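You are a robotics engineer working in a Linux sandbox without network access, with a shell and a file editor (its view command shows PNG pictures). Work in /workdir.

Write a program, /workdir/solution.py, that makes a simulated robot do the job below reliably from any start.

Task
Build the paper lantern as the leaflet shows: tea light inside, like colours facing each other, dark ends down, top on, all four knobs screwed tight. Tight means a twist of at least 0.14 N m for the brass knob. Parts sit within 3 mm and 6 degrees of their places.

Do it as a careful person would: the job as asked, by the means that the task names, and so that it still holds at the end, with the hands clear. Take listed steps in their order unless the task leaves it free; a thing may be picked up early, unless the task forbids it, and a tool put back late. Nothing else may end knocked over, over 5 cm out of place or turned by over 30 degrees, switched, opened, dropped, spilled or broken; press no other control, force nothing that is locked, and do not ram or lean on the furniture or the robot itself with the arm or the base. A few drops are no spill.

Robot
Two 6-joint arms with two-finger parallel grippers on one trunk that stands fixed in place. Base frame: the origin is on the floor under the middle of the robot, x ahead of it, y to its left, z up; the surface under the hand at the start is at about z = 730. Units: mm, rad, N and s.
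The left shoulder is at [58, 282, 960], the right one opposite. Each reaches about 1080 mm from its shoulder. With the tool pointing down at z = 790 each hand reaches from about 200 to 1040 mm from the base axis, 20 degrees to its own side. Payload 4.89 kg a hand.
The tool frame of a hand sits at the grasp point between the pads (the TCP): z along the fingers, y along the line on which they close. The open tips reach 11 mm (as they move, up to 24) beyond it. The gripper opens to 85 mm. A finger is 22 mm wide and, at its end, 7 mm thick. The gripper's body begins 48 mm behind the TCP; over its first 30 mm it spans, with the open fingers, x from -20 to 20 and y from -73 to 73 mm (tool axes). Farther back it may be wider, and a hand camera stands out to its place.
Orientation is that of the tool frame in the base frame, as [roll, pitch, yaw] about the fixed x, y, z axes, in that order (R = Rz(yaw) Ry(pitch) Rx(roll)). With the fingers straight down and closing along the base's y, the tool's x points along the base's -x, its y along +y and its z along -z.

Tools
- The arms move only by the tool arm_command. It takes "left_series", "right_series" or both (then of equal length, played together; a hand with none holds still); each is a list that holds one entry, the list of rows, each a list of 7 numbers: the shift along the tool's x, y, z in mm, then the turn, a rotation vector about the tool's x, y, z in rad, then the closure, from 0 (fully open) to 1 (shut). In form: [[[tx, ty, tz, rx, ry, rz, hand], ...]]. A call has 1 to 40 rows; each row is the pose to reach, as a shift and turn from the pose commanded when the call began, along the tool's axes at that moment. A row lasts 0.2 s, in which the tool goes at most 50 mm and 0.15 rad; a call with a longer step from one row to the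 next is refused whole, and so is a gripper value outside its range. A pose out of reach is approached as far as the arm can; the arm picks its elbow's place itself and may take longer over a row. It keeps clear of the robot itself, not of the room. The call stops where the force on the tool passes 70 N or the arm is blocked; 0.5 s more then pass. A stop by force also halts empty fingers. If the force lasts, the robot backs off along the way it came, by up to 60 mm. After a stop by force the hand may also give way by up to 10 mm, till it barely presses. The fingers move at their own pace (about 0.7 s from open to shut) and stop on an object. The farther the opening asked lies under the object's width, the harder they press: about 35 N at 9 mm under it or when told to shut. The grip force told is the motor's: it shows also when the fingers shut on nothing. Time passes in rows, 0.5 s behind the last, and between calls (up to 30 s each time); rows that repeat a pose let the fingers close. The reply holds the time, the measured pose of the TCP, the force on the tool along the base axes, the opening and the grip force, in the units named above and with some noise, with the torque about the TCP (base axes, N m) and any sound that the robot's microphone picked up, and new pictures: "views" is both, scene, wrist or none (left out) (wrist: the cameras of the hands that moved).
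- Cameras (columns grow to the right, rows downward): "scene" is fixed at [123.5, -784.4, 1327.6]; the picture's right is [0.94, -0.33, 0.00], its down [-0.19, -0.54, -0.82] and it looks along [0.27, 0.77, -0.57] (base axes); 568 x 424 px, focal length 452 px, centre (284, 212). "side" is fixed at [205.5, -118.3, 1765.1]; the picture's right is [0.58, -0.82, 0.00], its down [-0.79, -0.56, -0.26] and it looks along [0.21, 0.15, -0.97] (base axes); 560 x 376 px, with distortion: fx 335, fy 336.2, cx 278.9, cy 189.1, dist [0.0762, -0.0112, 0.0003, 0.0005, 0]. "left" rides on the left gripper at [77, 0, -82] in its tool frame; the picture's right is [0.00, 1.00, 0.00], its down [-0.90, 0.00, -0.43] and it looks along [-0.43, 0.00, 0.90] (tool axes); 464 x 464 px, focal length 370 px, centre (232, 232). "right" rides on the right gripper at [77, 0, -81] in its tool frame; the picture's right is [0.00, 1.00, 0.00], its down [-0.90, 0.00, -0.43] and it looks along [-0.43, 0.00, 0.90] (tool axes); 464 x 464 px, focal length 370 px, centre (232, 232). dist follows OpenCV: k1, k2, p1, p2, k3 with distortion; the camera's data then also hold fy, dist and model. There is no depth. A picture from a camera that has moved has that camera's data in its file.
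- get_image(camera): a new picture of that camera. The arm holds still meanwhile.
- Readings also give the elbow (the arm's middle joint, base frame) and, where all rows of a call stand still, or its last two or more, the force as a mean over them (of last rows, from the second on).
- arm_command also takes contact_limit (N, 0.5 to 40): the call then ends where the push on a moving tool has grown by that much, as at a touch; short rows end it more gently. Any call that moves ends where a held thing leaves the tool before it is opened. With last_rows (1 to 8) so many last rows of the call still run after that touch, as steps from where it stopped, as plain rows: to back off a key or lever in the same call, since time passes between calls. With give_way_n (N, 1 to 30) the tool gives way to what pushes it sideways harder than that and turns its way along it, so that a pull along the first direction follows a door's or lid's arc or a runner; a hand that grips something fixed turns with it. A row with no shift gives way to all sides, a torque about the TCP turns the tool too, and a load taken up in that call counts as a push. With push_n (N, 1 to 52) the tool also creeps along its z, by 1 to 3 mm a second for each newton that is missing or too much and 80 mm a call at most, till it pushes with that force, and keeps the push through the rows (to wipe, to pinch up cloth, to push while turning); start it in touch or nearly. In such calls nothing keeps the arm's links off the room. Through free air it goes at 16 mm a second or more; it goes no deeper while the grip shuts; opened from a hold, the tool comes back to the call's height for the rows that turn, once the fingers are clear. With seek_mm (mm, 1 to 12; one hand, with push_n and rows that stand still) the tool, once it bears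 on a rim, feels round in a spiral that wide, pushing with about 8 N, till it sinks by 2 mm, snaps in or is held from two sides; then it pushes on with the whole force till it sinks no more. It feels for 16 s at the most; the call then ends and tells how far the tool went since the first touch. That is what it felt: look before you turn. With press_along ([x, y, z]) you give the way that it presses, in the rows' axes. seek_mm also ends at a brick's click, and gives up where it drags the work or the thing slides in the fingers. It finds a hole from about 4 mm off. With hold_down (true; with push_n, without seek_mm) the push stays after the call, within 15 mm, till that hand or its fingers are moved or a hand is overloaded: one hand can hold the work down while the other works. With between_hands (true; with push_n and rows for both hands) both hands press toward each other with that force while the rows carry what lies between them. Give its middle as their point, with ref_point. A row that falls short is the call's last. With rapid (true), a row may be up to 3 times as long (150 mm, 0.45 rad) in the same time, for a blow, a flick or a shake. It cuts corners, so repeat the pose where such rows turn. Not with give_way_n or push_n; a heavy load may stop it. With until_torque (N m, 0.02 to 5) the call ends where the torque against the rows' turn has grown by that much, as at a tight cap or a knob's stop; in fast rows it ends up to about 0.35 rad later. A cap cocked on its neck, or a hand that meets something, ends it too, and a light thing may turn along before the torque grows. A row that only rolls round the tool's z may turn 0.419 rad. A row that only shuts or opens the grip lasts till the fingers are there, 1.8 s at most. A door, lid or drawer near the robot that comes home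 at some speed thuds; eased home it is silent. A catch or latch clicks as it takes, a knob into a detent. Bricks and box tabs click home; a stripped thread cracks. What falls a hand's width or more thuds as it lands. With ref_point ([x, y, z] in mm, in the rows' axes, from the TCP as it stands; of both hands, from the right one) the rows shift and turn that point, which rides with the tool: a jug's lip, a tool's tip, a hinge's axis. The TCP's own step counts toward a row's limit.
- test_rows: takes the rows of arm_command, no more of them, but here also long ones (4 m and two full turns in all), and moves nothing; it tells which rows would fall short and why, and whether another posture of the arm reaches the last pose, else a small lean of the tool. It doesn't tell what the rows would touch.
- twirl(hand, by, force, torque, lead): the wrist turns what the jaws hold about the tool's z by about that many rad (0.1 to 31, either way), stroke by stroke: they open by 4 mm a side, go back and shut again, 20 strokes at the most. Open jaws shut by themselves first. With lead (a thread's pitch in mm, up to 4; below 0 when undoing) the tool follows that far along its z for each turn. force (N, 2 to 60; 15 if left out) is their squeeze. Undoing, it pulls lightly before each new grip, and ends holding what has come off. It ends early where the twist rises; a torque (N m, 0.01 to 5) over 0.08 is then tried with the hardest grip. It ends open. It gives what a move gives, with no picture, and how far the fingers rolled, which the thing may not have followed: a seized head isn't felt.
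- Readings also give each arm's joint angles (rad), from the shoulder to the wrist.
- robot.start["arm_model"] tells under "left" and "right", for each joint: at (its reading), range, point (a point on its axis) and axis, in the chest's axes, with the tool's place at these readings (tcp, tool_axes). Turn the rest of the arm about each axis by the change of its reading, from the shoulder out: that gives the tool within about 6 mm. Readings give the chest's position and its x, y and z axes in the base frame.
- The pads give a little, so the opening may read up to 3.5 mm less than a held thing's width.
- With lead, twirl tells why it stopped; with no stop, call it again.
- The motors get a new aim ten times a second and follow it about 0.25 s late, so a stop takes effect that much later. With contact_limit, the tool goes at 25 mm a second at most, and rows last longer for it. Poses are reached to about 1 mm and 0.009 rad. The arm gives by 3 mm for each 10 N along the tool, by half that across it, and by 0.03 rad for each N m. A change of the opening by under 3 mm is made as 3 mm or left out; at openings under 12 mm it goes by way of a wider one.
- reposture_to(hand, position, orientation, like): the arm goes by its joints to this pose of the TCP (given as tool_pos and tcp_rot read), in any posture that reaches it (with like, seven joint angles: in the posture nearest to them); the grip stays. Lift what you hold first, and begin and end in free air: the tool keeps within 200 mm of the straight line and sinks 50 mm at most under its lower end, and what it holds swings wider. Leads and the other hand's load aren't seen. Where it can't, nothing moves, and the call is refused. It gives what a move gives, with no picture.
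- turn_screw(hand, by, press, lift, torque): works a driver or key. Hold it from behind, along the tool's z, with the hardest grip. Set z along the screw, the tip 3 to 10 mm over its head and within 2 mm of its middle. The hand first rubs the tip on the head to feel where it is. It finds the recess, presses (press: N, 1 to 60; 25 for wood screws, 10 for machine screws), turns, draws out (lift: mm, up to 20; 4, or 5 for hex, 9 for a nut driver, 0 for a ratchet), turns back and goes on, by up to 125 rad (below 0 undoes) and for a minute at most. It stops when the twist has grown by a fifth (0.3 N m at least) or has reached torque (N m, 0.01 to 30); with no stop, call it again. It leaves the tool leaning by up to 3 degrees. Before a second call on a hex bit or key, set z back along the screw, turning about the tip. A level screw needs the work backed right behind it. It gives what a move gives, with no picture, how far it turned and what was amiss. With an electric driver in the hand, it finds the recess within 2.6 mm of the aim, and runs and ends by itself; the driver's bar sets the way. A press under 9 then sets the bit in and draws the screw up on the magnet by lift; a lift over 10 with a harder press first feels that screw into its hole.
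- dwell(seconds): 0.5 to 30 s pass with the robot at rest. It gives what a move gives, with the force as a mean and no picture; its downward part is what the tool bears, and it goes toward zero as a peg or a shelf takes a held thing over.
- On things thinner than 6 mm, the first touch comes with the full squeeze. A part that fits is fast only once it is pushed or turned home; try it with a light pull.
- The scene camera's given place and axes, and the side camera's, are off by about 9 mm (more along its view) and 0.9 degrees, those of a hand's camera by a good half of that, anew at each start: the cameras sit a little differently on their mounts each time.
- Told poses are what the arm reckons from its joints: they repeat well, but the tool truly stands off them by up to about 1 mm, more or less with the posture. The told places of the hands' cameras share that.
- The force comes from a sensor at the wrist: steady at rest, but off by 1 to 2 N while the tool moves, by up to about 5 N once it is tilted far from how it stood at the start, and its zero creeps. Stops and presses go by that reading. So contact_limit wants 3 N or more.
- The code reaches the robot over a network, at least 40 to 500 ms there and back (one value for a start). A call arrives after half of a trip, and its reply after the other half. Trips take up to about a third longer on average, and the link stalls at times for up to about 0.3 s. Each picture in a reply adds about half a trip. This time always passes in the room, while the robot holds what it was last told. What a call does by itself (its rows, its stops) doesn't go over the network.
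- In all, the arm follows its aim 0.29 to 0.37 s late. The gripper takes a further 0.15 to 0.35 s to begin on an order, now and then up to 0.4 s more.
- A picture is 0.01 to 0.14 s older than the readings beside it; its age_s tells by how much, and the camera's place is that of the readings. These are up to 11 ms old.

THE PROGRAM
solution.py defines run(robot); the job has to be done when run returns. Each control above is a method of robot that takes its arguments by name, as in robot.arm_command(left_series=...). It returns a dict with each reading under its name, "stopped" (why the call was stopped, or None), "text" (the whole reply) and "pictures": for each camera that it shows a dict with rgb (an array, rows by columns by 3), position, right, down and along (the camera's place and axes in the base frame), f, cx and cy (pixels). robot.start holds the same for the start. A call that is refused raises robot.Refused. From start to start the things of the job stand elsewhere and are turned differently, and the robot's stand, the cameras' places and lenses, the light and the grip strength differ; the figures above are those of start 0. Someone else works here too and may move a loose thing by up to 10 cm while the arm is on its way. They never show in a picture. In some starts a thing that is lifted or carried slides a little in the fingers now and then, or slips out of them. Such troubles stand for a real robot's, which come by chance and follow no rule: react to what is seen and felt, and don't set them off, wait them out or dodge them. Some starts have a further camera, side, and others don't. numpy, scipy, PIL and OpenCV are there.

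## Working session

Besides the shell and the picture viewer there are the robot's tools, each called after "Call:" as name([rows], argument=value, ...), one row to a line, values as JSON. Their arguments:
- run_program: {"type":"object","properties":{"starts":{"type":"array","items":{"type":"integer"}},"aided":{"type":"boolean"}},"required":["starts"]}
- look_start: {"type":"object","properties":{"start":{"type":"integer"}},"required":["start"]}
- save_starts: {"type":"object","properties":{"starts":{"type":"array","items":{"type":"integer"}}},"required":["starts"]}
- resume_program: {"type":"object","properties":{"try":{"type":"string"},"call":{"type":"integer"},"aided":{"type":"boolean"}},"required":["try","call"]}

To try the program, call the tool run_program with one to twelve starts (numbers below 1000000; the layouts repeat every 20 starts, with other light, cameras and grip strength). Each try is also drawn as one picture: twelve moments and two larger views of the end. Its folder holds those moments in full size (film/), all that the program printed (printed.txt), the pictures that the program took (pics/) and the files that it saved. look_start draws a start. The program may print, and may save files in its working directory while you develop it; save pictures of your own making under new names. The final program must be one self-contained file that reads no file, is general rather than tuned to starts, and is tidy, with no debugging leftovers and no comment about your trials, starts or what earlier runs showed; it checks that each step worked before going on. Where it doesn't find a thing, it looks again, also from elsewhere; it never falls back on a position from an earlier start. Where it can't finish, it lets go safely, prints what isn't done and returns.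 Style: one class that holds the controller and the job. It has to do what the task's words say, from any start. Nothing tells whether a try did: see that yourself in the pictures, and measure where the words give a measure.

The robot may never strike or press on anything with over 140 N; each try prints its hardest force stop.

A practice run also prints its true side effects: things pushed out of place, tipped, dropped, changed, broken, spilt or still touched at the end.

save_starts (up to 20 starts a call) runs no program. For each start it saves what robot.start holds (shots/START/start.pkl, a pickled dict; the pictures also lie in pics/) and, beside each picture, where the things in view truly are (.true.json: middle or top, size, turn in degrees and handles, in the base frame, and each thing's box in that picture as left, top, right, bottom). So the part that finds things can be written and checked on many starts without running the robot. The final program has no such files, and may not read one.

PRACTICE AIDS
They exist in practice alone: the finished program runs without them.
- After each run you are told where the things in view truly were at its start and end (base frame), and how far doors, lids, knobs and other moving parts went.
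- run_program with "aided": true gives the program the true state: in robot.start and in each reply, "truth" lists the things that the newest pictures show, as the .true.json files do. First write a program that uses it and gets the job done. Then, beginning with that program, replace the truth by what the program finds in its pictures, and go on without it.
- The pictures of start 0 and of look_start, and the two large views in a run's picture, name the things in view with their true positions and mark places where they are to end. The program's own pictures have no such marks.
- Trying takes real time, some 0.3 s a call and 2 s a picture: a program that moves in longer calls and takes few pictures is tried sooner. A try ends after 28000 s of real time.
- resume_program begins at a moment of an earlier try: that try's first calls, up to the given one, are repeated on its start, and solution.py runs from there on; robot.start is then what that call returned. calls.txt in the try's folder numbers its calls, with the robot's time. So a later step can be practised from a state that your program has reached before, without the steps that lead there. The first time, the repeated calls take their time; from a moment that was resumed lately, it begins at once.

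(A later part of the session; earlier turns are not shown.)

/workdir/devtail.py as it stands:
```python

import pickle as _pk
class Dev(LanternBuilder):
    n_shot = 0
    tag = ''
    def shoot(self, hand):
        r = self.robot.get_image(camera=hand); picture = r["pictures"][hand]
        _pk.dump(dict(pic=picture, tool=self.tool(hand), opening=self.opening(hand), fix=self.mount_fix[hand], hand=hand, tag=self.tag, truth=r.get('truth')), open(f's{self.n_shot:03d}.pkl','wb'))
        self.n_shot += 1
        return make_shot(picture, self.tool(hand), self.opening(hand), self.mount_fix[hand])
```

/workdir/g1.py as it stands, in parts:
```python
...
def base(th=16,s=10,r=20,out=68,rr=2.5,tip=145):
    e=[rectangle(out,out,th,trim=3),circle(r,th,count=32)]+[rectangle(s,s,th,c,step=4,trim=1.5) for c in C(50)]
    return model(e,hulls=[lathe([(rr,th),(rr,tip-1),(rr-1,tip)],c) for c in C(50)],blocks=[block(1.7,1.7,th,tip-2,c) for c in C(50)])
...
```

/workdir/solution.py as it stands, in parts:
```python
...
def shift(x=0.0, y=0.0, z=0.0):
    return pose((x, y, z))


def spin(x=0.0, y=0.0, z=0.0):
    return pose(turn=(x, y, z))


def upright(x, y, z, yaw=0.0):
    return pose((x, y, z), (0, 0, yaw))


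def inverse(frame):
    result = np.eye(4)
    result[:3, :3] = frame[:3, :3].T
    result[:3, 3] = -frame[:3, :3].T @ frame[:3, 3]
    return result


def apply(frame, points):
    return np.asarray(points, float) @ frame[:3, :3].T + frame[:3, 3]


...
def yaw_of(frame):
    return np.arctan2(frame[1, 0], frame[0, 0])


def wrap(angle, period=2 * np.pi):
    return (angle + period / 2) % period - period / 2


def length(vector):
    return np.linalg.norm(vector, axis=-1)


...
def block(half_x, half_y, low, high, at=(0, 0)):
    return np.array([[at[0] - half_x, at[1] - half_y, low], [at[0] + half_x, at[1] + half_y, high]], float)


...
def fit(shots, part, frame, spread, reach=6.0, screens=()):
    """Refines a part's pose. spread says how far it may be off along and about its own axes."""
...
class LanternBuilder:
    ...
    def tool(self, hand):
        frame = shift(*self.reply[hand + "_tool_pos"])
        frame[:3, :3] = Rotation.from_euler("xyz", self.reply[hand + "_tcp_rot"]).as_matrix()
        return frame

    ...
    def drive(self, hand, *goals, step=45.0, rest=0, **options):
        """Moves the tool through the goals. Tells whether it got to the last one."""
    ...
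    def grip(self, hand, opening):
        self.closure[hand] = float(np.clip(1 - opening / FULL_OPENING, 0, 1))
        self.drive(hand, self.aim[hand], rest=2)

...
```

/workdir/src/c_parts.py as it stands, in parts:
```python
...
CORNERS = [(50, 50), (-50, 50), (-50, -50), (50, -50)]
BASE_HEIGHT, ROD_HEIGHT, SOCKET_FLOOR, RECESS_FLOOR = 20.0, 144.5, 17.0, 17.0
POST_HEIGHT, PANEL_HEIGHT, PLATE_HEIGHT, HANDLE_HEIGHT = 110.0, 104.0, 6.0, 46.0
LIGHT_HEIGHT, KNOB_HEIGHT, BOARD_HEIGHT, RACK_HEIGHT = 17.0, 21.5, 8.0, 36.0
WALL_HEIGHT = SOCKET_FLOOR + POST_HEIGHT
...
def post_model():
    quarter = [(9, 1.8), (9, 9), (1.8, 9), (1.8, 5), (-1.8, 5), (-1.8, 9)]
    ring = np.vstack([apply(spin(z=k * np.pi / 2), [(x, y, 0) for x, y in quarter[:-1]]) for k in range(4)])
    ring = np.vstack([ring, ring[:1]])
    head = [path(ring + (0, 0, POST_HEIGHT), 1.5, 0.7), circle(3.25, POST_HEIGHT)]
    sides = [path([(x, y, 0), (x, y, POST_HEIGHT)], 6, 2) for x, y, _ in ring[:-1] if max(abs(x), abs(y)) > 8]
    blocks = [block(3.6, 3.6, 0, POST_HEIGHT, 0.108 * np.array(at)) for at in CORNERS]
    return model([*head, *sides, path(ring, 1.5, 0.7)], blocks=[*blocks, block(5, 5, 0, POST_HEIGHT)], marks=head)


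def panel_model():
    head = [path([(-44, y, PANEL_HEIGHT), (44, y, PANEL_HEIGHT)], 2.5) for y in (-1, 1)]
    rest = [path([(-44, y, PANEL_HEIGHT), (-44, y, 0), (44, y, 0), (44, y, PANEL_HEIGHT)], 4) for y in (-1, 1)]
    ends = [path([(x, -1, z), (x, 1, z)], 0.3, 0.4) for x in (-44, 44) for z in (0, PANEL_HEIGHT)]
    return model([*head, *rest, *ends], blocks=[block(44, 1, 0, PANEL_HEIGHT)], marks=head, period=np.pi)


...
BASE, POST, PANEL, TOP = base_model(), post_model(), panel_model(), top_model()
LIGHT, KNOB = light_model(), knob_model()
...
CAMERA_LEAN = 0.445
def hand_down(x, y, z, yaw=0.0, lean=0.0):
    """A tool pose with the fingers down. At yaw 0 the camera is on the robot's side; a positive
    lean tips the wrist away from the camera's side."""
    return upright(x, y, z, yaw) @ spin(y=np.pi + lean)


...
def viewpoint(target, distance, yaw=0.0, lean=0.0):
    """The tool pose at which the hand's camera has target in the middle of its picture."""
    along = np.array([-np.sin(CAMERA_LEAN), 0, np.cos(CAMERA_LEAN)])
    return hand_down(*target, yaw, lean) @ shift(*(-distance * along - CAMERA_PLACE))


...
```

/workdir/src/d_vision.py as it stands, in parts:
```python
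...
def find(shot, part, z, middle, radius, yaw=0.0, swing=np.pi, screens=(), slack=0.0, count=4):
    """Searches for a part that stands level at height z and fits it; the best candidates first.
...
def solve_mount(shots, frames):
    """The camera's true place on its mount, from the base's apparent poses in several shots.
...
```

View /workdir/v/a.png

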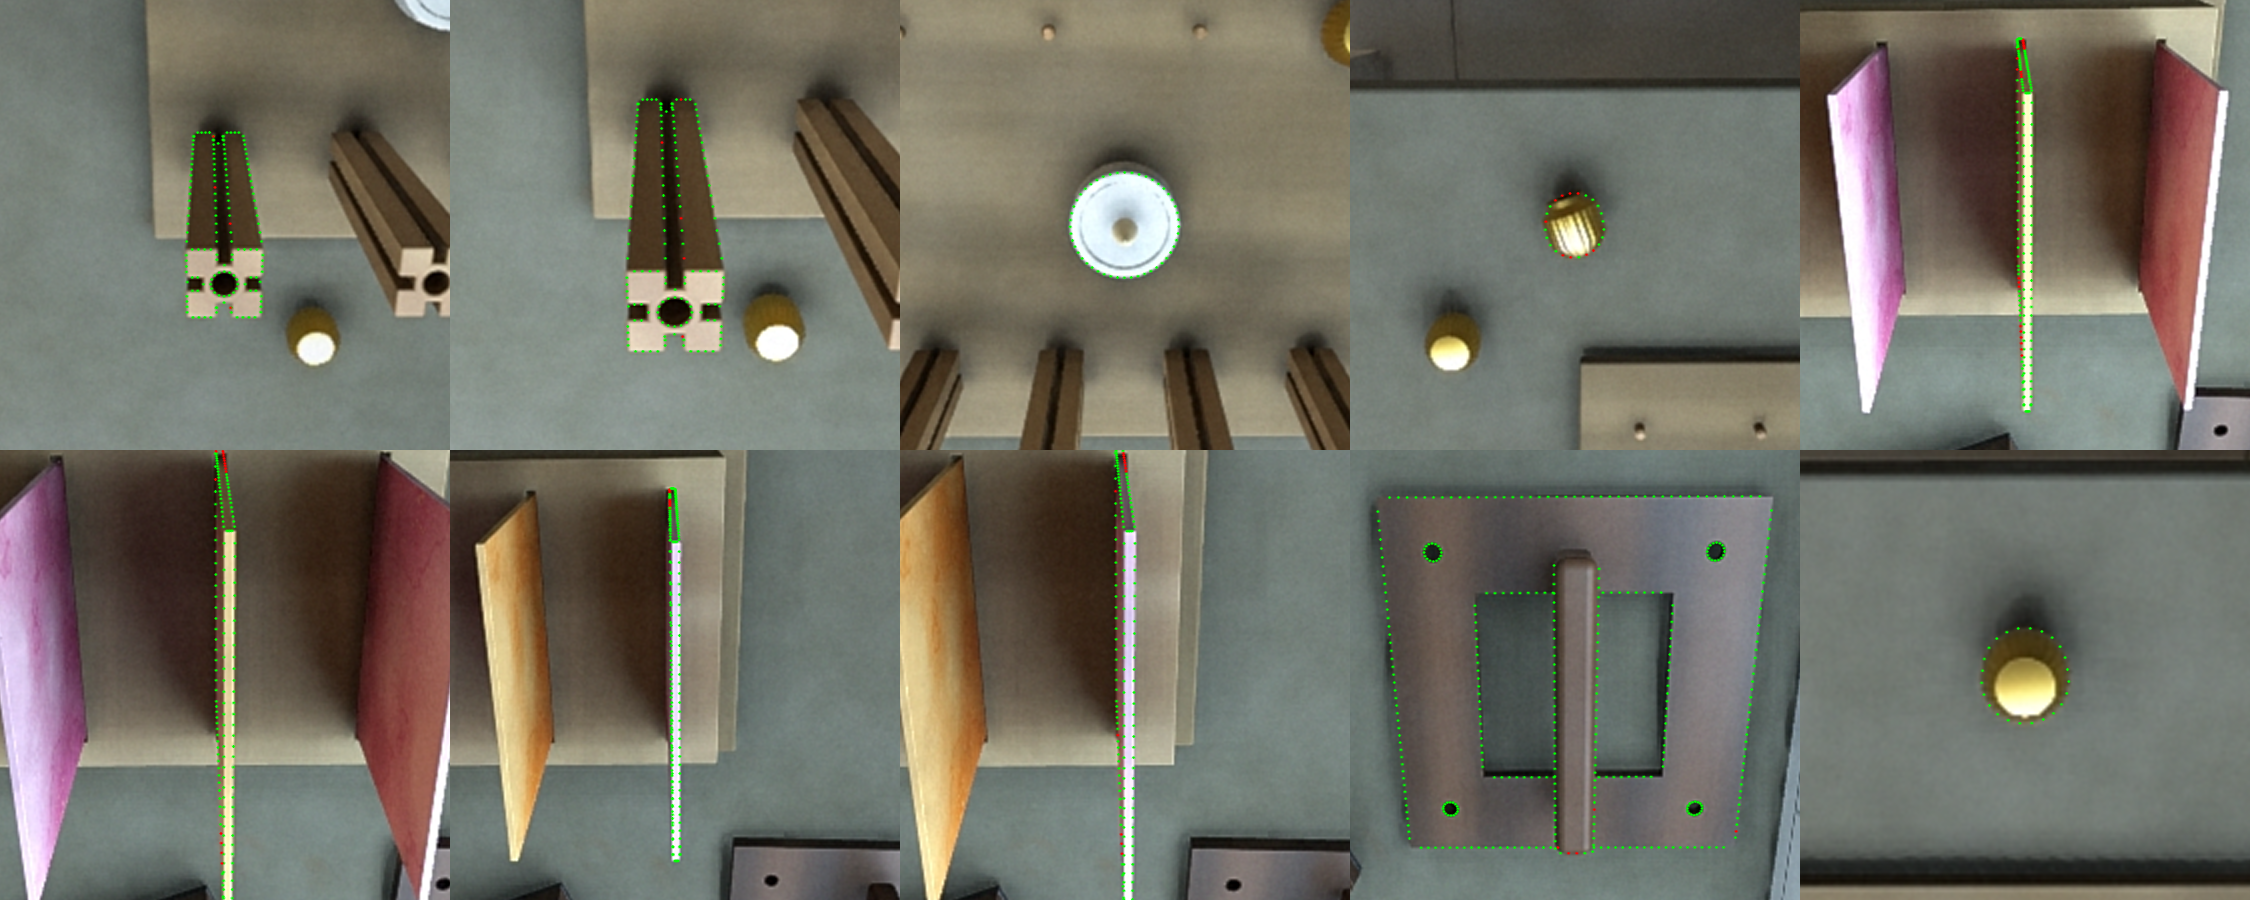

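View /workdir/v/b.png

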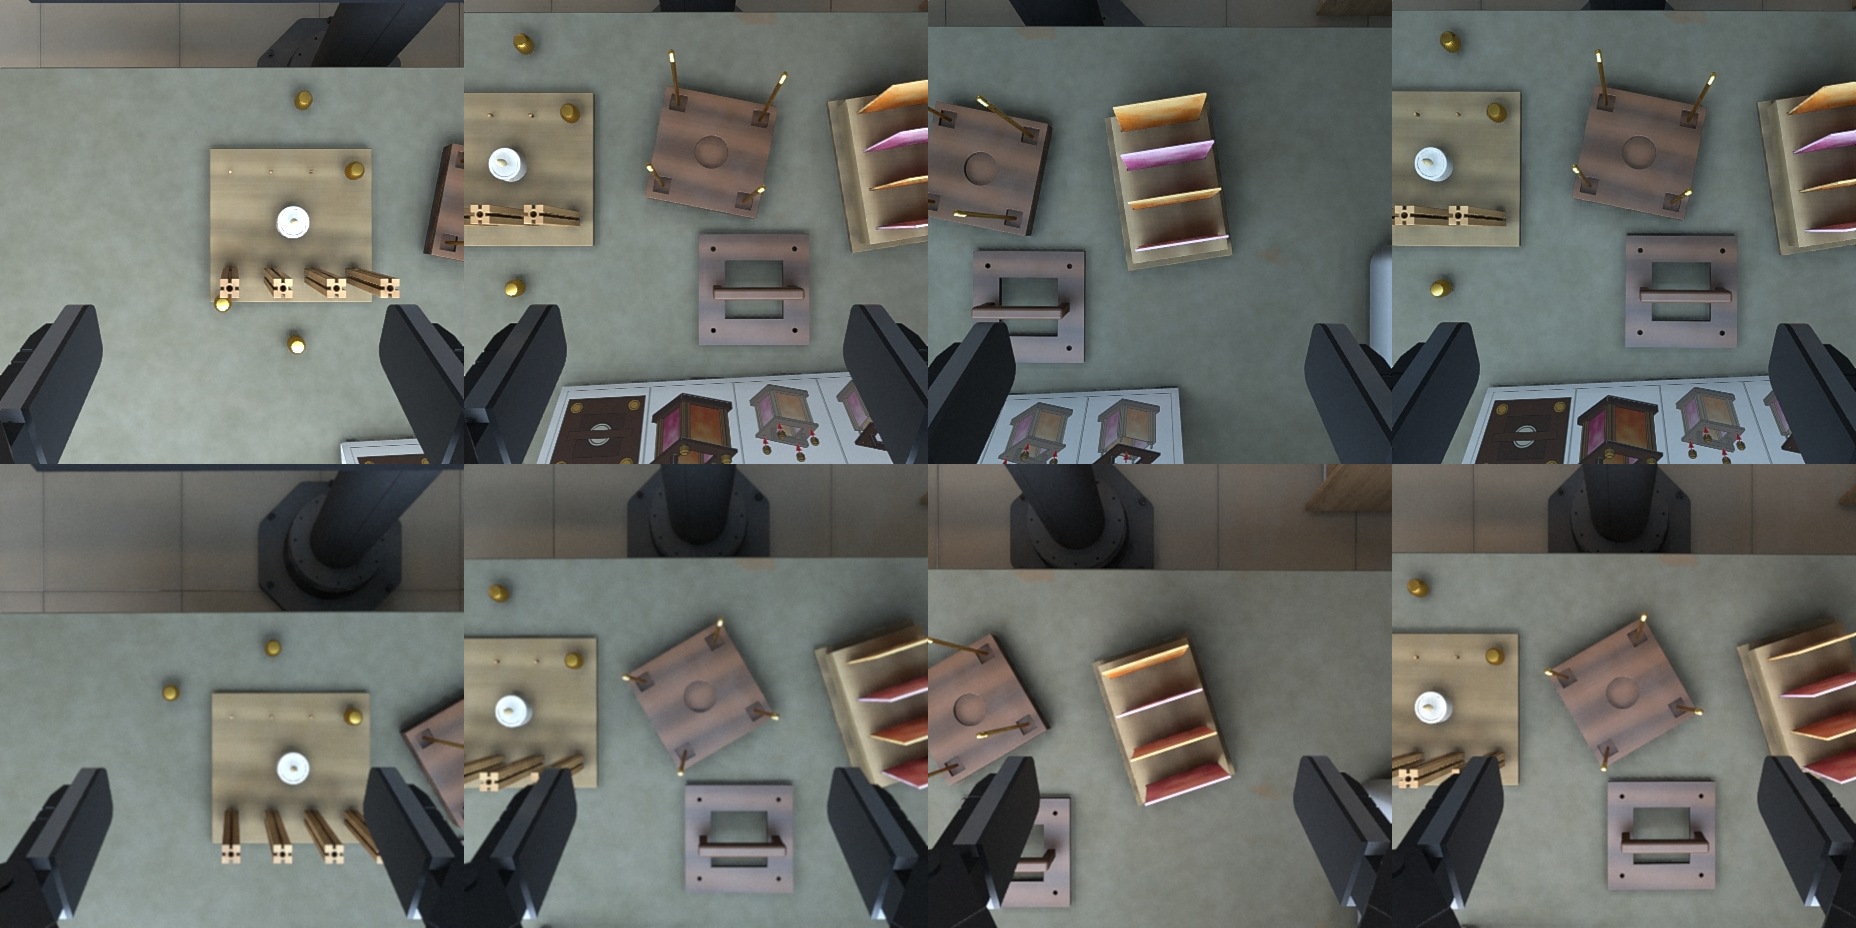

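```bash
cd /workdir; python3 - <<'EOF'
import re
p='src/c_parts.py'; s=open(p).read()
s=s.replace("quarter = [(9, 1.8), (9, 9), (1.8, 9), (1.8, 5), (-1.8, 5), (-1.8, 9)]","quarter = [(8.8, 1.75), (8.8, 8.8), (1.75, 8.8), (1.75, 4.9), (-1.75, 4.9)]")
s=s.replace("for x, y in quarter[:-1]]","for x, y in quarter]")
s=s.replace("block(3.6, 3.6, 0, POST_HEIGHT, 0.108 * np.array(at))","block(3.52, 3.52, 0, POST_HEIGHT, 0.1055 * np.array(at))").replace("block(5, 5, 0, POST_HEIGHT)","block(4.9, 4.9, 0, POST_HEIGHT)")
s=s.replace("for y in (-1, 1)]","for y in (-1.15, 1.15)]").replace("block(44, 1, 0, PANEL_HEIGHT)","block(44, 1.15, 0, PANEL_HEIGHT)")
s=s.replace("POST_HEIGHT, PANEL_HEIGHT, PLATE_HEIGHT, HANDLE_HEIGHT = 110.0, 104.0, 6.0, 46.0","POST_HEIGHT, PANEL_HEIGHT, PLATE_HEIGHT, HANDLE_HEIGHT = 110.0, 104.0, 7.0, 46.0")
open(p,'w').write(s)
EOF
cat > ex5.py <<'EOF'

np.set_printoptions(precision=2, suppress=True, linewidth=200)
class X(Dev):
    def travel(s, hand, goal, height=960):
        a = s.aim[hand]; z = max(height, a[2,3], goal[2,3])
        return s.drive(hand, shift(z=z-a[2,3]) @ a, shift(z=z-goal[2,3]) @ goal, goal, rest=2)
    def st(s, hand, tag):
        r = s.reply
        print('   ', tag, 't', r['t'], s.tool(hand)[:3,3], 'F', r.get(hand+'_mean force', r[hand+'_contact_force']), r[hand+'_torque'], 'w', r[hand+'_grip_width'], r[hand+'_grasp_force'], (r['stopped'] or '')[:90], [l for l in r['text'].split('\n') if not l.startswith(('left','right','chest','t:','stopped'))])
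    def calib(s, hand):
        s.travel(hand, viewpoint((500,0,730), 470, 0, CAMERA_LEAN)); sv = s.shoot(hand)
        B = find(sv, BASE, 730, sv.camera[:3,3], 300, slack=1)[0].frame
        s.top = find(sv, TOP, 730, sv.camera[:3,3], 300, slack=1)[0].frame
        sh=[]; fr=[]
        for yaw, lean, off in ((0,0.445,(0,0,0)),(1.5,0,(0,0,0)),(0,0,(0,70,0)),(0,-0.3,(0,0,0)),(0,0,(0,-70,0)),(-1.5,0,(0,0,0))):
            s.drive(hand, viewpoint(B[:3,3]+(0,0,50)+off, 290, yaw, lean), rest=2); sh.append(s.shoot(hand))
            fr.append(find(sh[-1], BASE, 730, B[:3,3], 25, yaw_of(B), 0.08, slack=1, count=2)[0].frame)
        s.mount_fix[hand], s.base, sup = solve_mount(sh, fr); s.table = s.base[2,3]
        print(hand, 'base', s.base[:3,3], np.degrees(yaw_of(s.base)), np.array(sup))
    def settle(s, hand, goal, point=(0,0,0)):
        for k in range(4):
            err = apply(goal, point) - apply(s.tool(hand), point)
            if length(err[:2]) < 0.35: break
            s.drive(hand, shift(*err) @ shift(z=1.5) @ s.aim[hand], shift(*err) @ s.aim[hand], rest=1, contact_limit=3)
    def take(s, hand, part, guess, z, grip_z, w, height=960, tagn=''):
        yaw = yaw_of(guess); s.closure[hand] = 1-(w+18)/85
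        f = guess
        for h in (max(930-z, grip_z+45), grip_z+45):
            s.travel(hand, hand_down(f[0,3], f[1,3], z+h, yaw), 0 if f is not guess else height); s.tag='look '+tagn; sh = s.shoot(hand)
            scr = [(shift(*f[:2,3], z), [block(70,70,0,28)])] if part is PANEL else ()
            r = find(sh, part, z, f[:3,3], 12, yaw, 0.12, scr)[0]; f = r.frame
            if part.period > .1: yaw = yaw_of(f)
            print('  look', tagn, f[:3,3], np.degrees(yaw), r.support)
        g = hand_down(f[0,3], f[1,3], z+grip_z, yaw)
        s.drive(hand, shift(z=30) @ g); s.drive(hand, g, step=5, contact_limit=5); s.st(hand,'down')
        s.grip(hand, 0); s.st(hand,'grip'); held = inverse(s.tool(hand)) @ upright(*f[:3,3], yaw)
        s.drive(hand, shift(z=40) @ s.aim[hand], step=5, contact_limit=8); s.st(hand,'lift')
        return held
    def inhand(s, hand, sh, part, held, tagn):
        sp = {'post':[2,.4,2,.004,.02,.005],'panel':[2,.4,.5,.005,.02,.005],'top':[2,.5,2,.01,.02,.005]}.get(tagn,[2,.3,.5,0,0,0])
        r = fit([sh], part, sh.tool @ held, sp, 5.5)
        print('  held', tagn, r.values[:3], r.values[3:]*1000, r.support, r.sigma[:3])
        return inverse(sh.tool) @ r.frame
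    def rebase(s, hand, sh, scr):
        r = fit([sh], BASE, s.base, [2,2,0,0,0,.02], 3.5, scr); s.base = r.frame
        print('  base', r.values[:2], r.values[2]*1000, r.support, r.count)
    def insert(s, hand, seat, entry, point):
        s.drive(hand, shift(z=entry+3) @ seat, step=15, rest=1)
        for off in [(0,0)]+[(r*np.cos(a), r*np.sin(a)) for r in (.8,1.5) for a in np.arange(6)*np.pi/3]:
            g = shift(*off) @ seat
            s.settle(hand, shift(z=entry+3) @ g, point)
            ok = s.drive(hand, shift(z=-min(8,entry+1)) @ s.aim[hand], step=1, contact_limit=3); s.st(hand, f'entry {off} {s.tool(hand)[2,3]-seat[2,3]:.1f}')
            if ok: break
            s.drive(hand, shift(z=seat[2,3]+entry+3-s.aim[hand][2,3]) @ s.aim[hand])
        for k in range(4):
            d = s.aim[hand][2,3]-seat[2,3]
            if d > 8:
                ok = s.drive(hand, shift(z=7-d) @ s.aim[hand], step=4, contact_limit=5); s.st(hand, f'slide {s.tool(hand)[2,3]-seat[2,3]:.1f}')
        d = s.aim[hand][2,3]-seat[2,3]
        ok = s.drive(hand, shift(z=-5-d) @ s.aim[hand], step=1, contact_limit=4); s.st(hand, f'seat {s.tool(hand)[2,3]-seat[2,3]:.1f}')
    def release(s, hand, w):
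        s.grip(hand, w+10); s.st(hand,'open'); s.drive(hand, shift(z=30) @ s.aim[hand], step=10)

def run(robot):
    c = X(robot)
    T = robot.start['truth']
    G = lambda n, per=np.pi/2: [upright(*t['centre'][:2], t['foot_top_z'][0], wrap(np.radians(t['yaw']), per)) for t in T if n in t['name']]
    park = {'left': hand_down(480, 450, 1080), 'right': hand_down(480, -450, 1080)}
    c.drive('left', park['left']); h='right'
    c.calib(h); scr=[]
    held = c.take(h, LIGHT, G('tea')[0], c.table+7.4, 25, 38, tagn='light')
    c.travel(h, c.base @ shift(z=190) @ inverse(held)); c.tag='held light'; sh=c.shoot(h); held=c.inhand(h,sh,LIGHT,held,'light'); c.rebase(h,sh,[(sh.tool@held,[block(20,20,0,20)])])
    c.insert(h, c.base @ shift(z=RECESS_FLOOR) @ inverse(held), 3, held[:3,3]); c.release(h,38)
    for g, at in zip(G('post')[:4], [CORNERS[i] for i in (0,3,1,2)]):
        held = c.take(h, POST, g, c.table+7.4, 110, 18, tagn='post')
        c.travel(h, c.base @ shift(*at, ROD_HEIGHT+35) @ inverse(held), 1020); c.tag='held post'; sh=c.shoot(h); held=c.inhand(h,sh,POST,held,'post'); c.rebase(h,sh,scr+[(sh.tool@held,[block(9.5,9.5,0,110)])])
        c.insert(h, c.base @ shift(*at, SOCKET_FLOOR) @ inverse(held), ROD_HEIGHT-SOCKET_FLOOR, held[:3,3]); c.release(h,18)
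        scr.append((c.base @ shift(*at, SOCKET_FLOOR), [block(10,10,0,110)]))
    c.travel(h, park[h]); rb=c.base; rt=c.table; rfix=1
    h='left'
    BASE.blocks += [block(10,10,17,127,at) for at in CORNERS]
    c.calib(h); scr=[]
    for k, g in enumerate(G('paper', np.pi)):
        held = c.take(h, PANEL, g, c.table+6.4, 104, 2, tagn='panel')
        place = lambda: c.base @ spin(z=(-np.pi/2,0)[k%2]) @ shift(y=(50,-50)[k//2])
        c.travel(h, place() @ shift(z=ROD_HEIGHT+12) @ inverse(held), 1000); c.tag='held panel'; sh=c.shoot(h); held=c.inhand(h,sh,PANEL,held,'panel'); c.rebase(h,sh,scr+[(sh.tool@held,[block(45,2,0,104)])])
        for x in (50,-50):
            r = fit([sh], POST, place() @ shift(x,0,SOCKET_FLOOR), [.7,.7,2,.005,.005,.05], 3.5, scr+[(sh.tool@held,[block(45,2,0,104)])]); print('  post', x, r.values[:3], r.values[3:]*1000, r.support, r.count)
        c.insert(h, place() @ shift(z=BASE_HEIGHT) @ inverse(held), WALL_HEIGHT-BASE_HEIGHT, held[:3,3]); c.release(h,4)
        scr.append((place(), [block(45,2,0,125)]))
    c.travel(h, viewpoint(c.base[:3,3]+(0,0,80), 260, yaw_of(c.base))); c.tag='walls'; sh=c.shoot(h); c.rebase(h,sh,scr)
    held = c.take(h, TOP, upright(*c.top[:3,3], wrap(yaw_of(c.top)+np.pi/2,np.pi)-np.pi/2), c.table+.5, 50, 14, tagn='top')
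    place = c.base @ spin(z=-np.pi/2)
    c.travel(h, place @ shift(z=ROD_HEIGHT+12) @ inverse(held), 1000); c.tag='held top'; sh=c.shoot(h); held=c.inhand(h,sh,TOP,held,'top')
    c.insert(h, place @ shift(z=WALL_HEIGHT) @ inverse(held), ROD_HEIGHT-WALL_HEIGHT, held[:3,3]); c.release(h,20)
    c.travel(h, park[h]); h='right'; c.table=rt; top=shift(z=rt-place[2,3]) @ place @ shift(z=WALL_HEIGHT)
    for k, (g, at) in enumerate(zip(G('knob'), CORNERS)):
        g = shift(*g[:3,3])
        held = c.take(h, KNOB, g, c.table-730.6+g[2,3], 27, 21, tagn='knob')
        c.travel(h, shift(*apply(top,(*at,50))) @ inverse(held), 980); c.tag='held knob'; sh=c.shoot(h); held=c.inhand(h,sh,KNOB,held,'knob')
        r = fit([sh], TOP, top, [3,3,2,0,0,.03], 5.5, [(sh.tool@held,[block(11,11,0,22)])]); top=r.frame; print('  top', r.values, r.support, top[:3,3])
        g = shift(*apply(top,(*at,0))[:2], c.table+ROD_HEIGHT) @ inverse(held)
        c.drive(h, shift(z=3)@g, step=15); c.settle(h, shift(z=3)@g, held[:3,3])
        c.drive(h, shift(z=-12)@c.aim[h], step=1, contact_limit=4); c.st(h, f'touch {c.tool(h)[2,3]-g[2,3]:.1f}'); c.shoot(h)
        for i in range(5):
            c.reply = robot.twirl(hand=h, by=31, lead=0.8, torque=0.2); c.aim[h]=c.tool(h); c.st(h, f'twirl {c.tool(h)[2,3]-g[2,3]:.1f}'); c.shoot(h)
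            if k==0: print({a:b for a,b in c.reply.items() if not a.startswith(('left_','right_','chest','text','truth'))})
            if c.reply['stopped'] or 'twist' in c.reply['text']: break
        c.release(h,21)
    c.travel(h, park[h])
EOF
cat src/[a-f]_*.py devtail.py ex5.py > solution.py
```

```text
(no output)
```

Call:
run_program(starts=[1], aided=true)

```text
start 1: the program ran to its end; ended at 837 s after 425 calls; force stops 0; side effects: none; picture: runs/007_start1/film.png
truly, at the start (base frame, mm): lantern base middle [435.0, -3.0, 802.0], turned -92.0 degrees; battery tea light middle [431.0, -233.0, 756.0], turned -89.0 degrees; grooved post middle [495.0, -157.0, 793.0], turned -89.0 degrees; grooved post middle [496.0, -207.0, 793.0], turned -89.0 degrees; grooved post middle [496.0, -257.0, 793.0], turned -89.0 degrees; grooved post middle [497.0, -307.0, 793.0], turned -89.0 degrees; orange paper panel middle [379.0, 227.0, 790.0], turned -91.0 degrees; pink paper panel middle [424.0, 226.0, 790.0], turned -91.0 degrees; orange paper panel middle [469.0, 225.0, 790.0], turned -91.0 degrees; pink paper panel middle [514.0, 224.0, 790.0], turned -91.0 degrees; lantern top middle [602.0, 61.0, 753.0], turned -90.0 degrees; brass knob middle [368.0, -159.0, 749.0], turned -89.0 degrees; brass knob middle [389.0, -396.0, 741.0], turned -53.0 degrees; brass knob middle [298.0, -231.0, 741.0], turned 128.0 degrees; brass knob middle [491.0, -396.0, 741.0], turned 92.0 degrees; lantern leaflet middle [790.0, 11.0, 863.0], turned -91.0 degrees
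truly, at the end (base frame, mm): lantern base middle [433.0, -8.0, 802.0], turned -93.0 degrees; battery tea light middle [432.0, -8.0, 765.0], turned -103.0 degrees; grooved post middle [487.0, 39.0, 802.0], turned -93.0 degrees; grooved post middle [481.0, -62.0, 802.0], turned -93.0 degrees; grooved post middle [385.0, 45.0, 802.0], turned -93.0 degrees; grooved post middle [380.0, -56.0, 802.0], turned -94.0 degrees; orange paper panel middle [453.0, 128.0, 751.0], turned -14.0 degrees; pink paper panel middle [439.0, 9.0, 783.0], turned -137.0 degrees; orange paper panel middle [424.0, 114.0, 748.0], turned -2.0 degrees; pink paper panel middle [429.0, -59.0, 804.0], turned 177.0 degrees; lantern top middle [486.0, -17.0, 837.0], turned -141.0 degrees; brass knob middle [474.0, -222.0, 748.0], turned -95.0 degrees; brass knob middle [564.0, -76.0, 741.0], turned 75.0 degrees; brass knob middle [390.0, 75.0, 746.0], turned -51.0 degrees; brass knob middle [391.0, -32.0, 762.0], turned -22.0 degrees; orange t-shirt middle [651.0, 603.0, 766.0], its own corners (two of the hem, then the upper outer ends) [[655.0, 524.0, 735.0], [647.0, 596.0, 735.0], [749.0, 652.0, 735.0], [574.0, 548.0, 735.0]], the middle of its top edge [674.0, 687.0, 739.0], 21% lying open
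 []
  held knob [-0.16 -0.24 -0.2 ] [] 0.86203784 [0.33 0.14 0.39]
  top [1.21 0.29 1.74 0.  ] 0.1776088 [434.48  -2.75 857.  ]
    touch 7.6 t 710.4 [484.7  44.9 909.8] F [0.2, -0.4, 1.2] [0.02, 0.02, 0.0] w 20.8 44.9 stopped in row 4 (right hand): the force on the tool changed by as much as was asked; the  []
    twirl 8.3 t 732.6 [484.4  44.3 910.5] F [-0.45, -0.53, 1.44] [0.02, -0.06, 0.01] w 0.0 35.7 the grip shut on nothing ['fingers rolled: 2.094', 'strokes: 2']
    open t 735.0 [484.6  44.1 911. ] F [-0.26, -0.36, 2.4] [0.05, -0.03, 0.0] w 30.7 0.0  []
  look knob [ 297.21 -231.36  729.79] 0.0 1.0
  look knob [ 297.43 -231.01  729.79] 0.0 0.9285714
    down t 746.3 [ 297.3 -231.8  757.2] F [-0.1, -0.3, 0.6] [0.03, 0.0, 0.04] w 38.9 0.0  []
    grip t 748.4 [ 298.1 -231.   757.2] F [-0.25, -0.36, 0.46] [0.05, -0.03, 0.03] w 20.8 44.8  []
    lift t 751.1 [ 297.2 -231.5  797.1] F [-0.3, -0.4, -1.1] [0.06, -0.02, -0.01] w 20.8 44.2  []
  held knob [ 0.15 -0.15 -0.17] [] 0.974359 [0.3  0.11 0.36]
  top [-0.73 -0.1   0.71 -0.  ] 0.25857446 [434.41  -2.01 857.71]
    touch -0.4 t 759.1 [387.   50.4 902.1] F [-0.3, -0.1, 0.5] [0.01, -0.03, 0.02] w 20.8 45.1 stopped in row 7 (right hand): the force on the tool changed by as much as was asked; the  []
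    twirl -3.0 t 779.5 [387.2  50.4 899.5] F [-0.44, -0.42, 0.29] [0.04, -0.09, 0.0] w 0.0 36.0 the grip shut on nothing ['fingers rolled: 1.92', 'strokes: 2']
    open t 781.8 [387.2  50.3 899.5] F [-0.41, -0.43, 0.32] [0.04, -0.05, 0.0] w 30.7 0.1  []
  look knob [ 490.37 -396.5   729.79] 0.0 1.0
  look knob [ 490.49 -396.67  729.8 ] 0.0 0.8458301
    down t 793.5 [ 490.3 -396.7  756.3] F [-0.5, -0.3, 0.1] [0.06, -0.07, 0.01] w 38.9 0.0  []
    grip t 795.6 [ 490.3 -396.8  756.4] F [-0.55, -0.51, 0.9] [0.06, -0.07, 0.01] w 20.8 45.3  []
    lift t 798.3 [ 490.  -396.6  796. ] F [-0.6, -0.8, -0.2] [0.12, -0.09, 0.0] w 20.8 45.2  []
  held knob [-0.   -0.4  -0.02] [] 0.80441487 [0.35 0.15 0.4 ]
  top [ 1.34  0.34  1.54 -0.01] 0.20004001 [434.69  -3.37 859.25]
    touch -0.0 t 807.1 [382.  -50.7 901.5] F [-0.8, 0.1, 0.3] [0.0, -0.11, 0.02] w 20.8 44.6 stopped in row 8 (right hand): the force on the tool changed by as much as was asked; the  []
    twirl -2.4 t 828.3 [382.  -50.6 899.1] F [-0.59, -0.51, 1.01] [-0.01, -0.13, 0.01] w 0.0 36.1 the grip shut on nothing ['heard: thud', 'fingers rolled: 2.094', 'strokes: 2']
    open t 830.8 [382.  -50.6 899.1] F [-0.75, -0.37, 0.6] [0.03, -0.12, 0.01] w 30.7 0.0  []
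```

```bash
cd /workdir && ls && wc -l src/*.py *.py && cat src/a_head.py src/b_geom.py src/c_parts.py
```

```text
dev.py
devtail.py
ex1.py
ex2.py
ex3.py
ex4.py
ex5.py
fix6.pkl
g1.py
g2.py
g3.py
g4.py
g5.py
lib.py
mont.py
pics
runs
shots
solution.py
src
start0
v
   13 src/a_head.py
   96 src/b_geom.py
   98 src/c_parts.py
  247 src/d_vision.py
   62 src/f_ctl.py
   43 dev.py
   10 devtail.py
   23 ex1.py
   53 ex2.py
   34 ex3.py
   22 ex4.py
  110 ex5.py
   63 g1.py
   24 g2.py
   16 g3.py
   21 g4.py
   15 g5.py
   40 lib.py
   12 mont.py
  636 solution.py
 1638 total
"""Builds the paper lantern: tea light, posts, panels, top and knobs, in the leaflet's order.

Units are mm, rad and N. Poses are 4x4 matrices. Parts are found by fitting their edges in the
pictures of the hand cameras, whose mounts are calibrated at the start of each run.
"""
from types import SimpleNamespace as Record

import cv2
import numpy as np
from scipy import fft
from scipy.optimize import least_squares
from scipy.spatial.transform import Rotation


# ---------------------------------------------------------------------------------------- poses

def pose(position=(0, 0, 0), turn=(0, 0, 0)):
    """Pose from a position and a rotation vector."""
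    result = np.eye(4)
    result[:3, :3] = cv2.Rodrigues(np.array(turn, float))[0]
    result[:3, 3] = position
    return result


def shift(x=0.0, y=0.0, z=0.0):
    return pose((x, y, z))


def spin(x=0.0, y=0.0, z=0.0):
    return pose(turn=(x, y, z))


def upright(x, y, z, yaw=0.0):
    return pose((x, y, z), (0, 0, yaw))


def inverse(frame):
    result = np.eye(4)
    result[:3, :3] = frame[:3, :3].T
    result[:3, 3] = -frame[:3, :3].T @ frame[:3, 3]
    return result


def apply(frame, points):
    return np.asarray(points, float) @ frame[:3, :3].T + frame[:3, 3]


def turn_of(frame):
    return Rotation.from_matrix(frame[:3, :3]).as_rotvec()


def yaw_of(frame):
    return np.arctan2(frame[1, 0], frame[0, 0])


def wrap(angle, period=2 * np.pi):
    return (angle + period / 2) % period - period / 2


def length(vector):
    return np.linalg.norm(vector, axis=-1)


def unit(vector):
    return vector / (length(vector)[..., None] + 1e-12)


# --------------------------------------------------------------------------------- edge models

def path(corners, step=3.0, trim=1.0):
    """Points along a polyline, as rows of position and direction."""
    corners = np.array(corners, float)
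    rows = []
    for a, b in zip(corners[:-1], corners[1:]):
        span = length(b - a)
        count = max(1, round((span - 2 * trim) / step))
        along = trim + (np.arange(count) + 0.5) * (span - 2 * trim) / count
        way = (b - a) / span
        rows.append(np.hstack([a + along[:, None] * way, np.tile(way, (count, 1))]))
    return np.vstack(rows)


def rectangle(half_x, half_y, z, at=(0, 0), **spacing):
    signs = [(1, 1), (-1, 1), (-1, -1), (1, -1), (1, 1)]
    return path([(at[0] + i * half_x, at[1] + j * half_y, z) for i, j in signs], **spacing)


def circle(radius, z, at=(0, 0), count=16):
    angle = np.arange(count) * 2 * np.pi / count
    cos, sin = np.cos(angle), np.sin(angle)
    return np.column_stack([at[0] + radius * cos, at[1] + radius * sin, z + 0 * cos, -sin, cos, 0 * cos])


def lathe(profile, at=(0, 0)):
    """Surface points of a convex turned shape, from its (radius, height) profile."""
    return np.vstack([circle(radius, z, at, 36)[:, :3] for radius, z in profile])


def block(half_x, half_y, low, high, at=(0, 0)):
    return np.array([[at[0] - half_x, at[1] - half_y, low], [at[0] + half_x, at[1] + half_y, high]], float)


def model(edges=(), hulls=(), blocks=(), marks=None, period=np.pi / 2):
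    """A part: sharp edges, convex shapes seen by their outline, blocks that hide what is behind
    them, the level edges by which it is searched for, and the turn after which it looks the same."""
    edges = np.vstack([np.zeros((0, 6)), *edges])
    return Record(edges=edges, hulls=list(hulls), blocks=list(blocks), period=period,
                  marks=edges if marks is None else np.vstack(marks))


# --------------------------------------------------------------------------------------- parts
# Each part's frame has its origin in the middle of its foot and z up.

HANDS = ("left", "right")
CORNERS = [(50, 50), (-50, 50), (-50, -50), (50, -50)]
BASE_HEIGHT, ROD_HEIGHT, SOCKET_FLOOR, RECESS_FLOOR = 20.0, 144.5, 17.0, 17.0
POST_HEIGHT, PANEL_HEIGHT, PLATE_HEIGHT, HANDLE_HEIGHT = 110.0, 104.0, 7.0, 46.0
LIGHT_HEIGHT, KNOB_HEIGHT, BOARD_HEIGHT, RACK_HEIGHT = 17.0, 21.5, 8.0, 36.0
WALL_HEIGHT = SOCKET_FLOOR + POST_HEIGHT
THREAD_PITCH = 0.8


def base_model():
    face = [rectangle(68, 68, BASE_HEIGHT, trim=3), circle(20, BASE_HEIGHT, count=32),
            *(rectangle(9.8, 9.8, BASE_HEIGHT, at, step=4, trim=1.5) for at in CORNERS)]
    rod = [(2.3, BASE_HEIGHT), (2.3, ROD_HEIGHT - 15), (2.5, ROD_HEIGHT - 1.3), (1.2, ROD_HEIGHT)]
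    return model(face, [lathe(rod, at) for at in CORNERS],
                 [block(1.5, 1.5, BASE_HEIGHT, ROD_HEIGHT - 2, at) for at in CORNERS])


def post_model():
    quarter = [(8.8, 1.75), (8.8, 8.8), (1.75, 8.8), (1.75, 4.9), (-1.75, 4.9)]
    ring = np.vstack([apply(spin(z=k * np.pi / 2), [(x, y, 0) for x, y in quarter]) for k in range(4)])
    ring = np.vstack([ring, ring[:1]])
    head = [path(ring + (0, 0, POST_HEIGHT), 1.5, 0.7), circle(3.25, POST_HEIGHT)]
    sides = [path([(x, y, 0), (x, y, POST_HEIGHT)], 6, 2) for x, y, _ in ring[:-1] if max(abs(x), abs(y)) > 8]
    blocks = [block(3.52, 3.52, 0, POST_HEIGHT, 0.1055 * np.array(at)) for at in CORNERS]
    return model([*head, *sides, path(ring, 1.5, 0.7)], blocks=[*blocks, block(4.9, 4.9, 0, POST_HEIGHT)], marks=head)


def panel_model():
    head = [path([(-44, y, PANEL_HEIGHT), (44, y, PANEL_HEIGHT)], 2.5) for y in (-1.15, 1.15)]
    rest = [path([(-44, y, PANEL_HEIGHT), (-44, y, 0), (44, y, 0), (44, y, PANEL_HEIGHT)], 4) for y in (-1.15, 1.15)]
    ends = [path([(x, -1, z), (x, 1, z)], 0.3, 0.4) for x in (-44, 44) for z in (0, PANEL_HEIGHT)]
    return model([*head, *rest, *ends], blocks=[block(44, 1.15, 0, PANEL_HEIGHT)], marks=head, period=np.pi)


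def top_model():
    face = [rectangle(68, 68, PLATE_HEIGHT, trim=3), rectangle(36, 36, PLATE_HEIGHT, trim=3),
            *(circle(3.05, PLATE_HEIGHT, at) for at in CORNERS)]
    bar = [(x, y, HANDLE_HEIGHT - 7 + z) for x in (-49, 49)
           for y, z in 4.6 * np.sign(circle(1, 0, count=24)[:, :2].round(6)) + 2.4 * circle(1, 0, count=24)[:, :2]]
    blocks = [block(51, 6, HANDLE_HEIGHT - 13, HANDLE_HEIGHT - 1),
              *(block(7, 7, PLATE_HEIGHT, HANDLE_HEIGHT - 13, (x, 0)) for x in (-43, 43))]
    marks = [*face, rectangle(51, 7, HANDLE_HEIGHT - 4, trim=3)]
    return model(face, [np.array(bar)], blocks, marks, np.pi)


def light_model():
    rim = circle(19, LIGHT_HEIGHT, count=48)
    return model([rim], blocks=[block(13, 13, 0, LIGHT_HEIGHT), block(3, 3, 0, 34)], period=1e-3)


def knob_model():
    body = lathe([(7, 0), (10.5, 5.5), (10.5, 16.5), (6.8, KNOB_HEIGHT)])
    return model(hulls=[body], blocks=[block(6, 6, 4, 18)], marks=[circle(10.5, 14, count=24)], period=1e-3)


BASE, POST, PANEL, TOP = base_model(), post_model(), panel_model(), top_model()
LIGHT, KNOB = light_model(), knob_model()


# ------------------------------------------------------------------------------------ the hand

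FULL_OPENING = 85.0
CAMERA_PLACE = (77.0, 0.0, -82.0)
CAMERA_LEAN = 0.445


def hand_down(x, y, z, yaw=0.0, lean=0.0):
    """A tool pose with the fingers down. At yaw 0 the camera is on the robot's side; a positive
    lean tips the wrist away from the camera's side."""
    return upright(x, y, z, yaw) @ spin(y=np.pi + lean)


def hand_yaw(tool):
    return np.arctan2(-tool[0, 1], tool[1, 1])


def viewpoint(target, distance, yaw=0.0, lean=0.0):
    """The tool pose at which the hand's camera has target in the middle of its picture."""
    along = np.array([-np.sin(CAMERA_LEAN), 0, np.cos(CAMERA_LEAN)])
    return hand_down(*target, yaw, lean) @ shift(*(-distance * along - CAMERA_PLACE))


def tip_depth(opening):
    """How far the finger tips reach beyond the TCP."""
    return np.sqrt(57.0 ** 2 - (opening / 2 - 6.3) ** 2) - 33.0


def finger_blocks(opening):
    tip = tip_depth(opening)
    return [block(half_x, half_y, low, high, (0, side * (opening / 2 + half_y - 0.5)))
            for side in (-1, 1)
            for half_x, half_y, low, high in ((12, 4.5, tip - 39, tip + 1), (10, 8, tip - 39, tip - 5),
                                              (19, 16, -90, tip - 37))]
```

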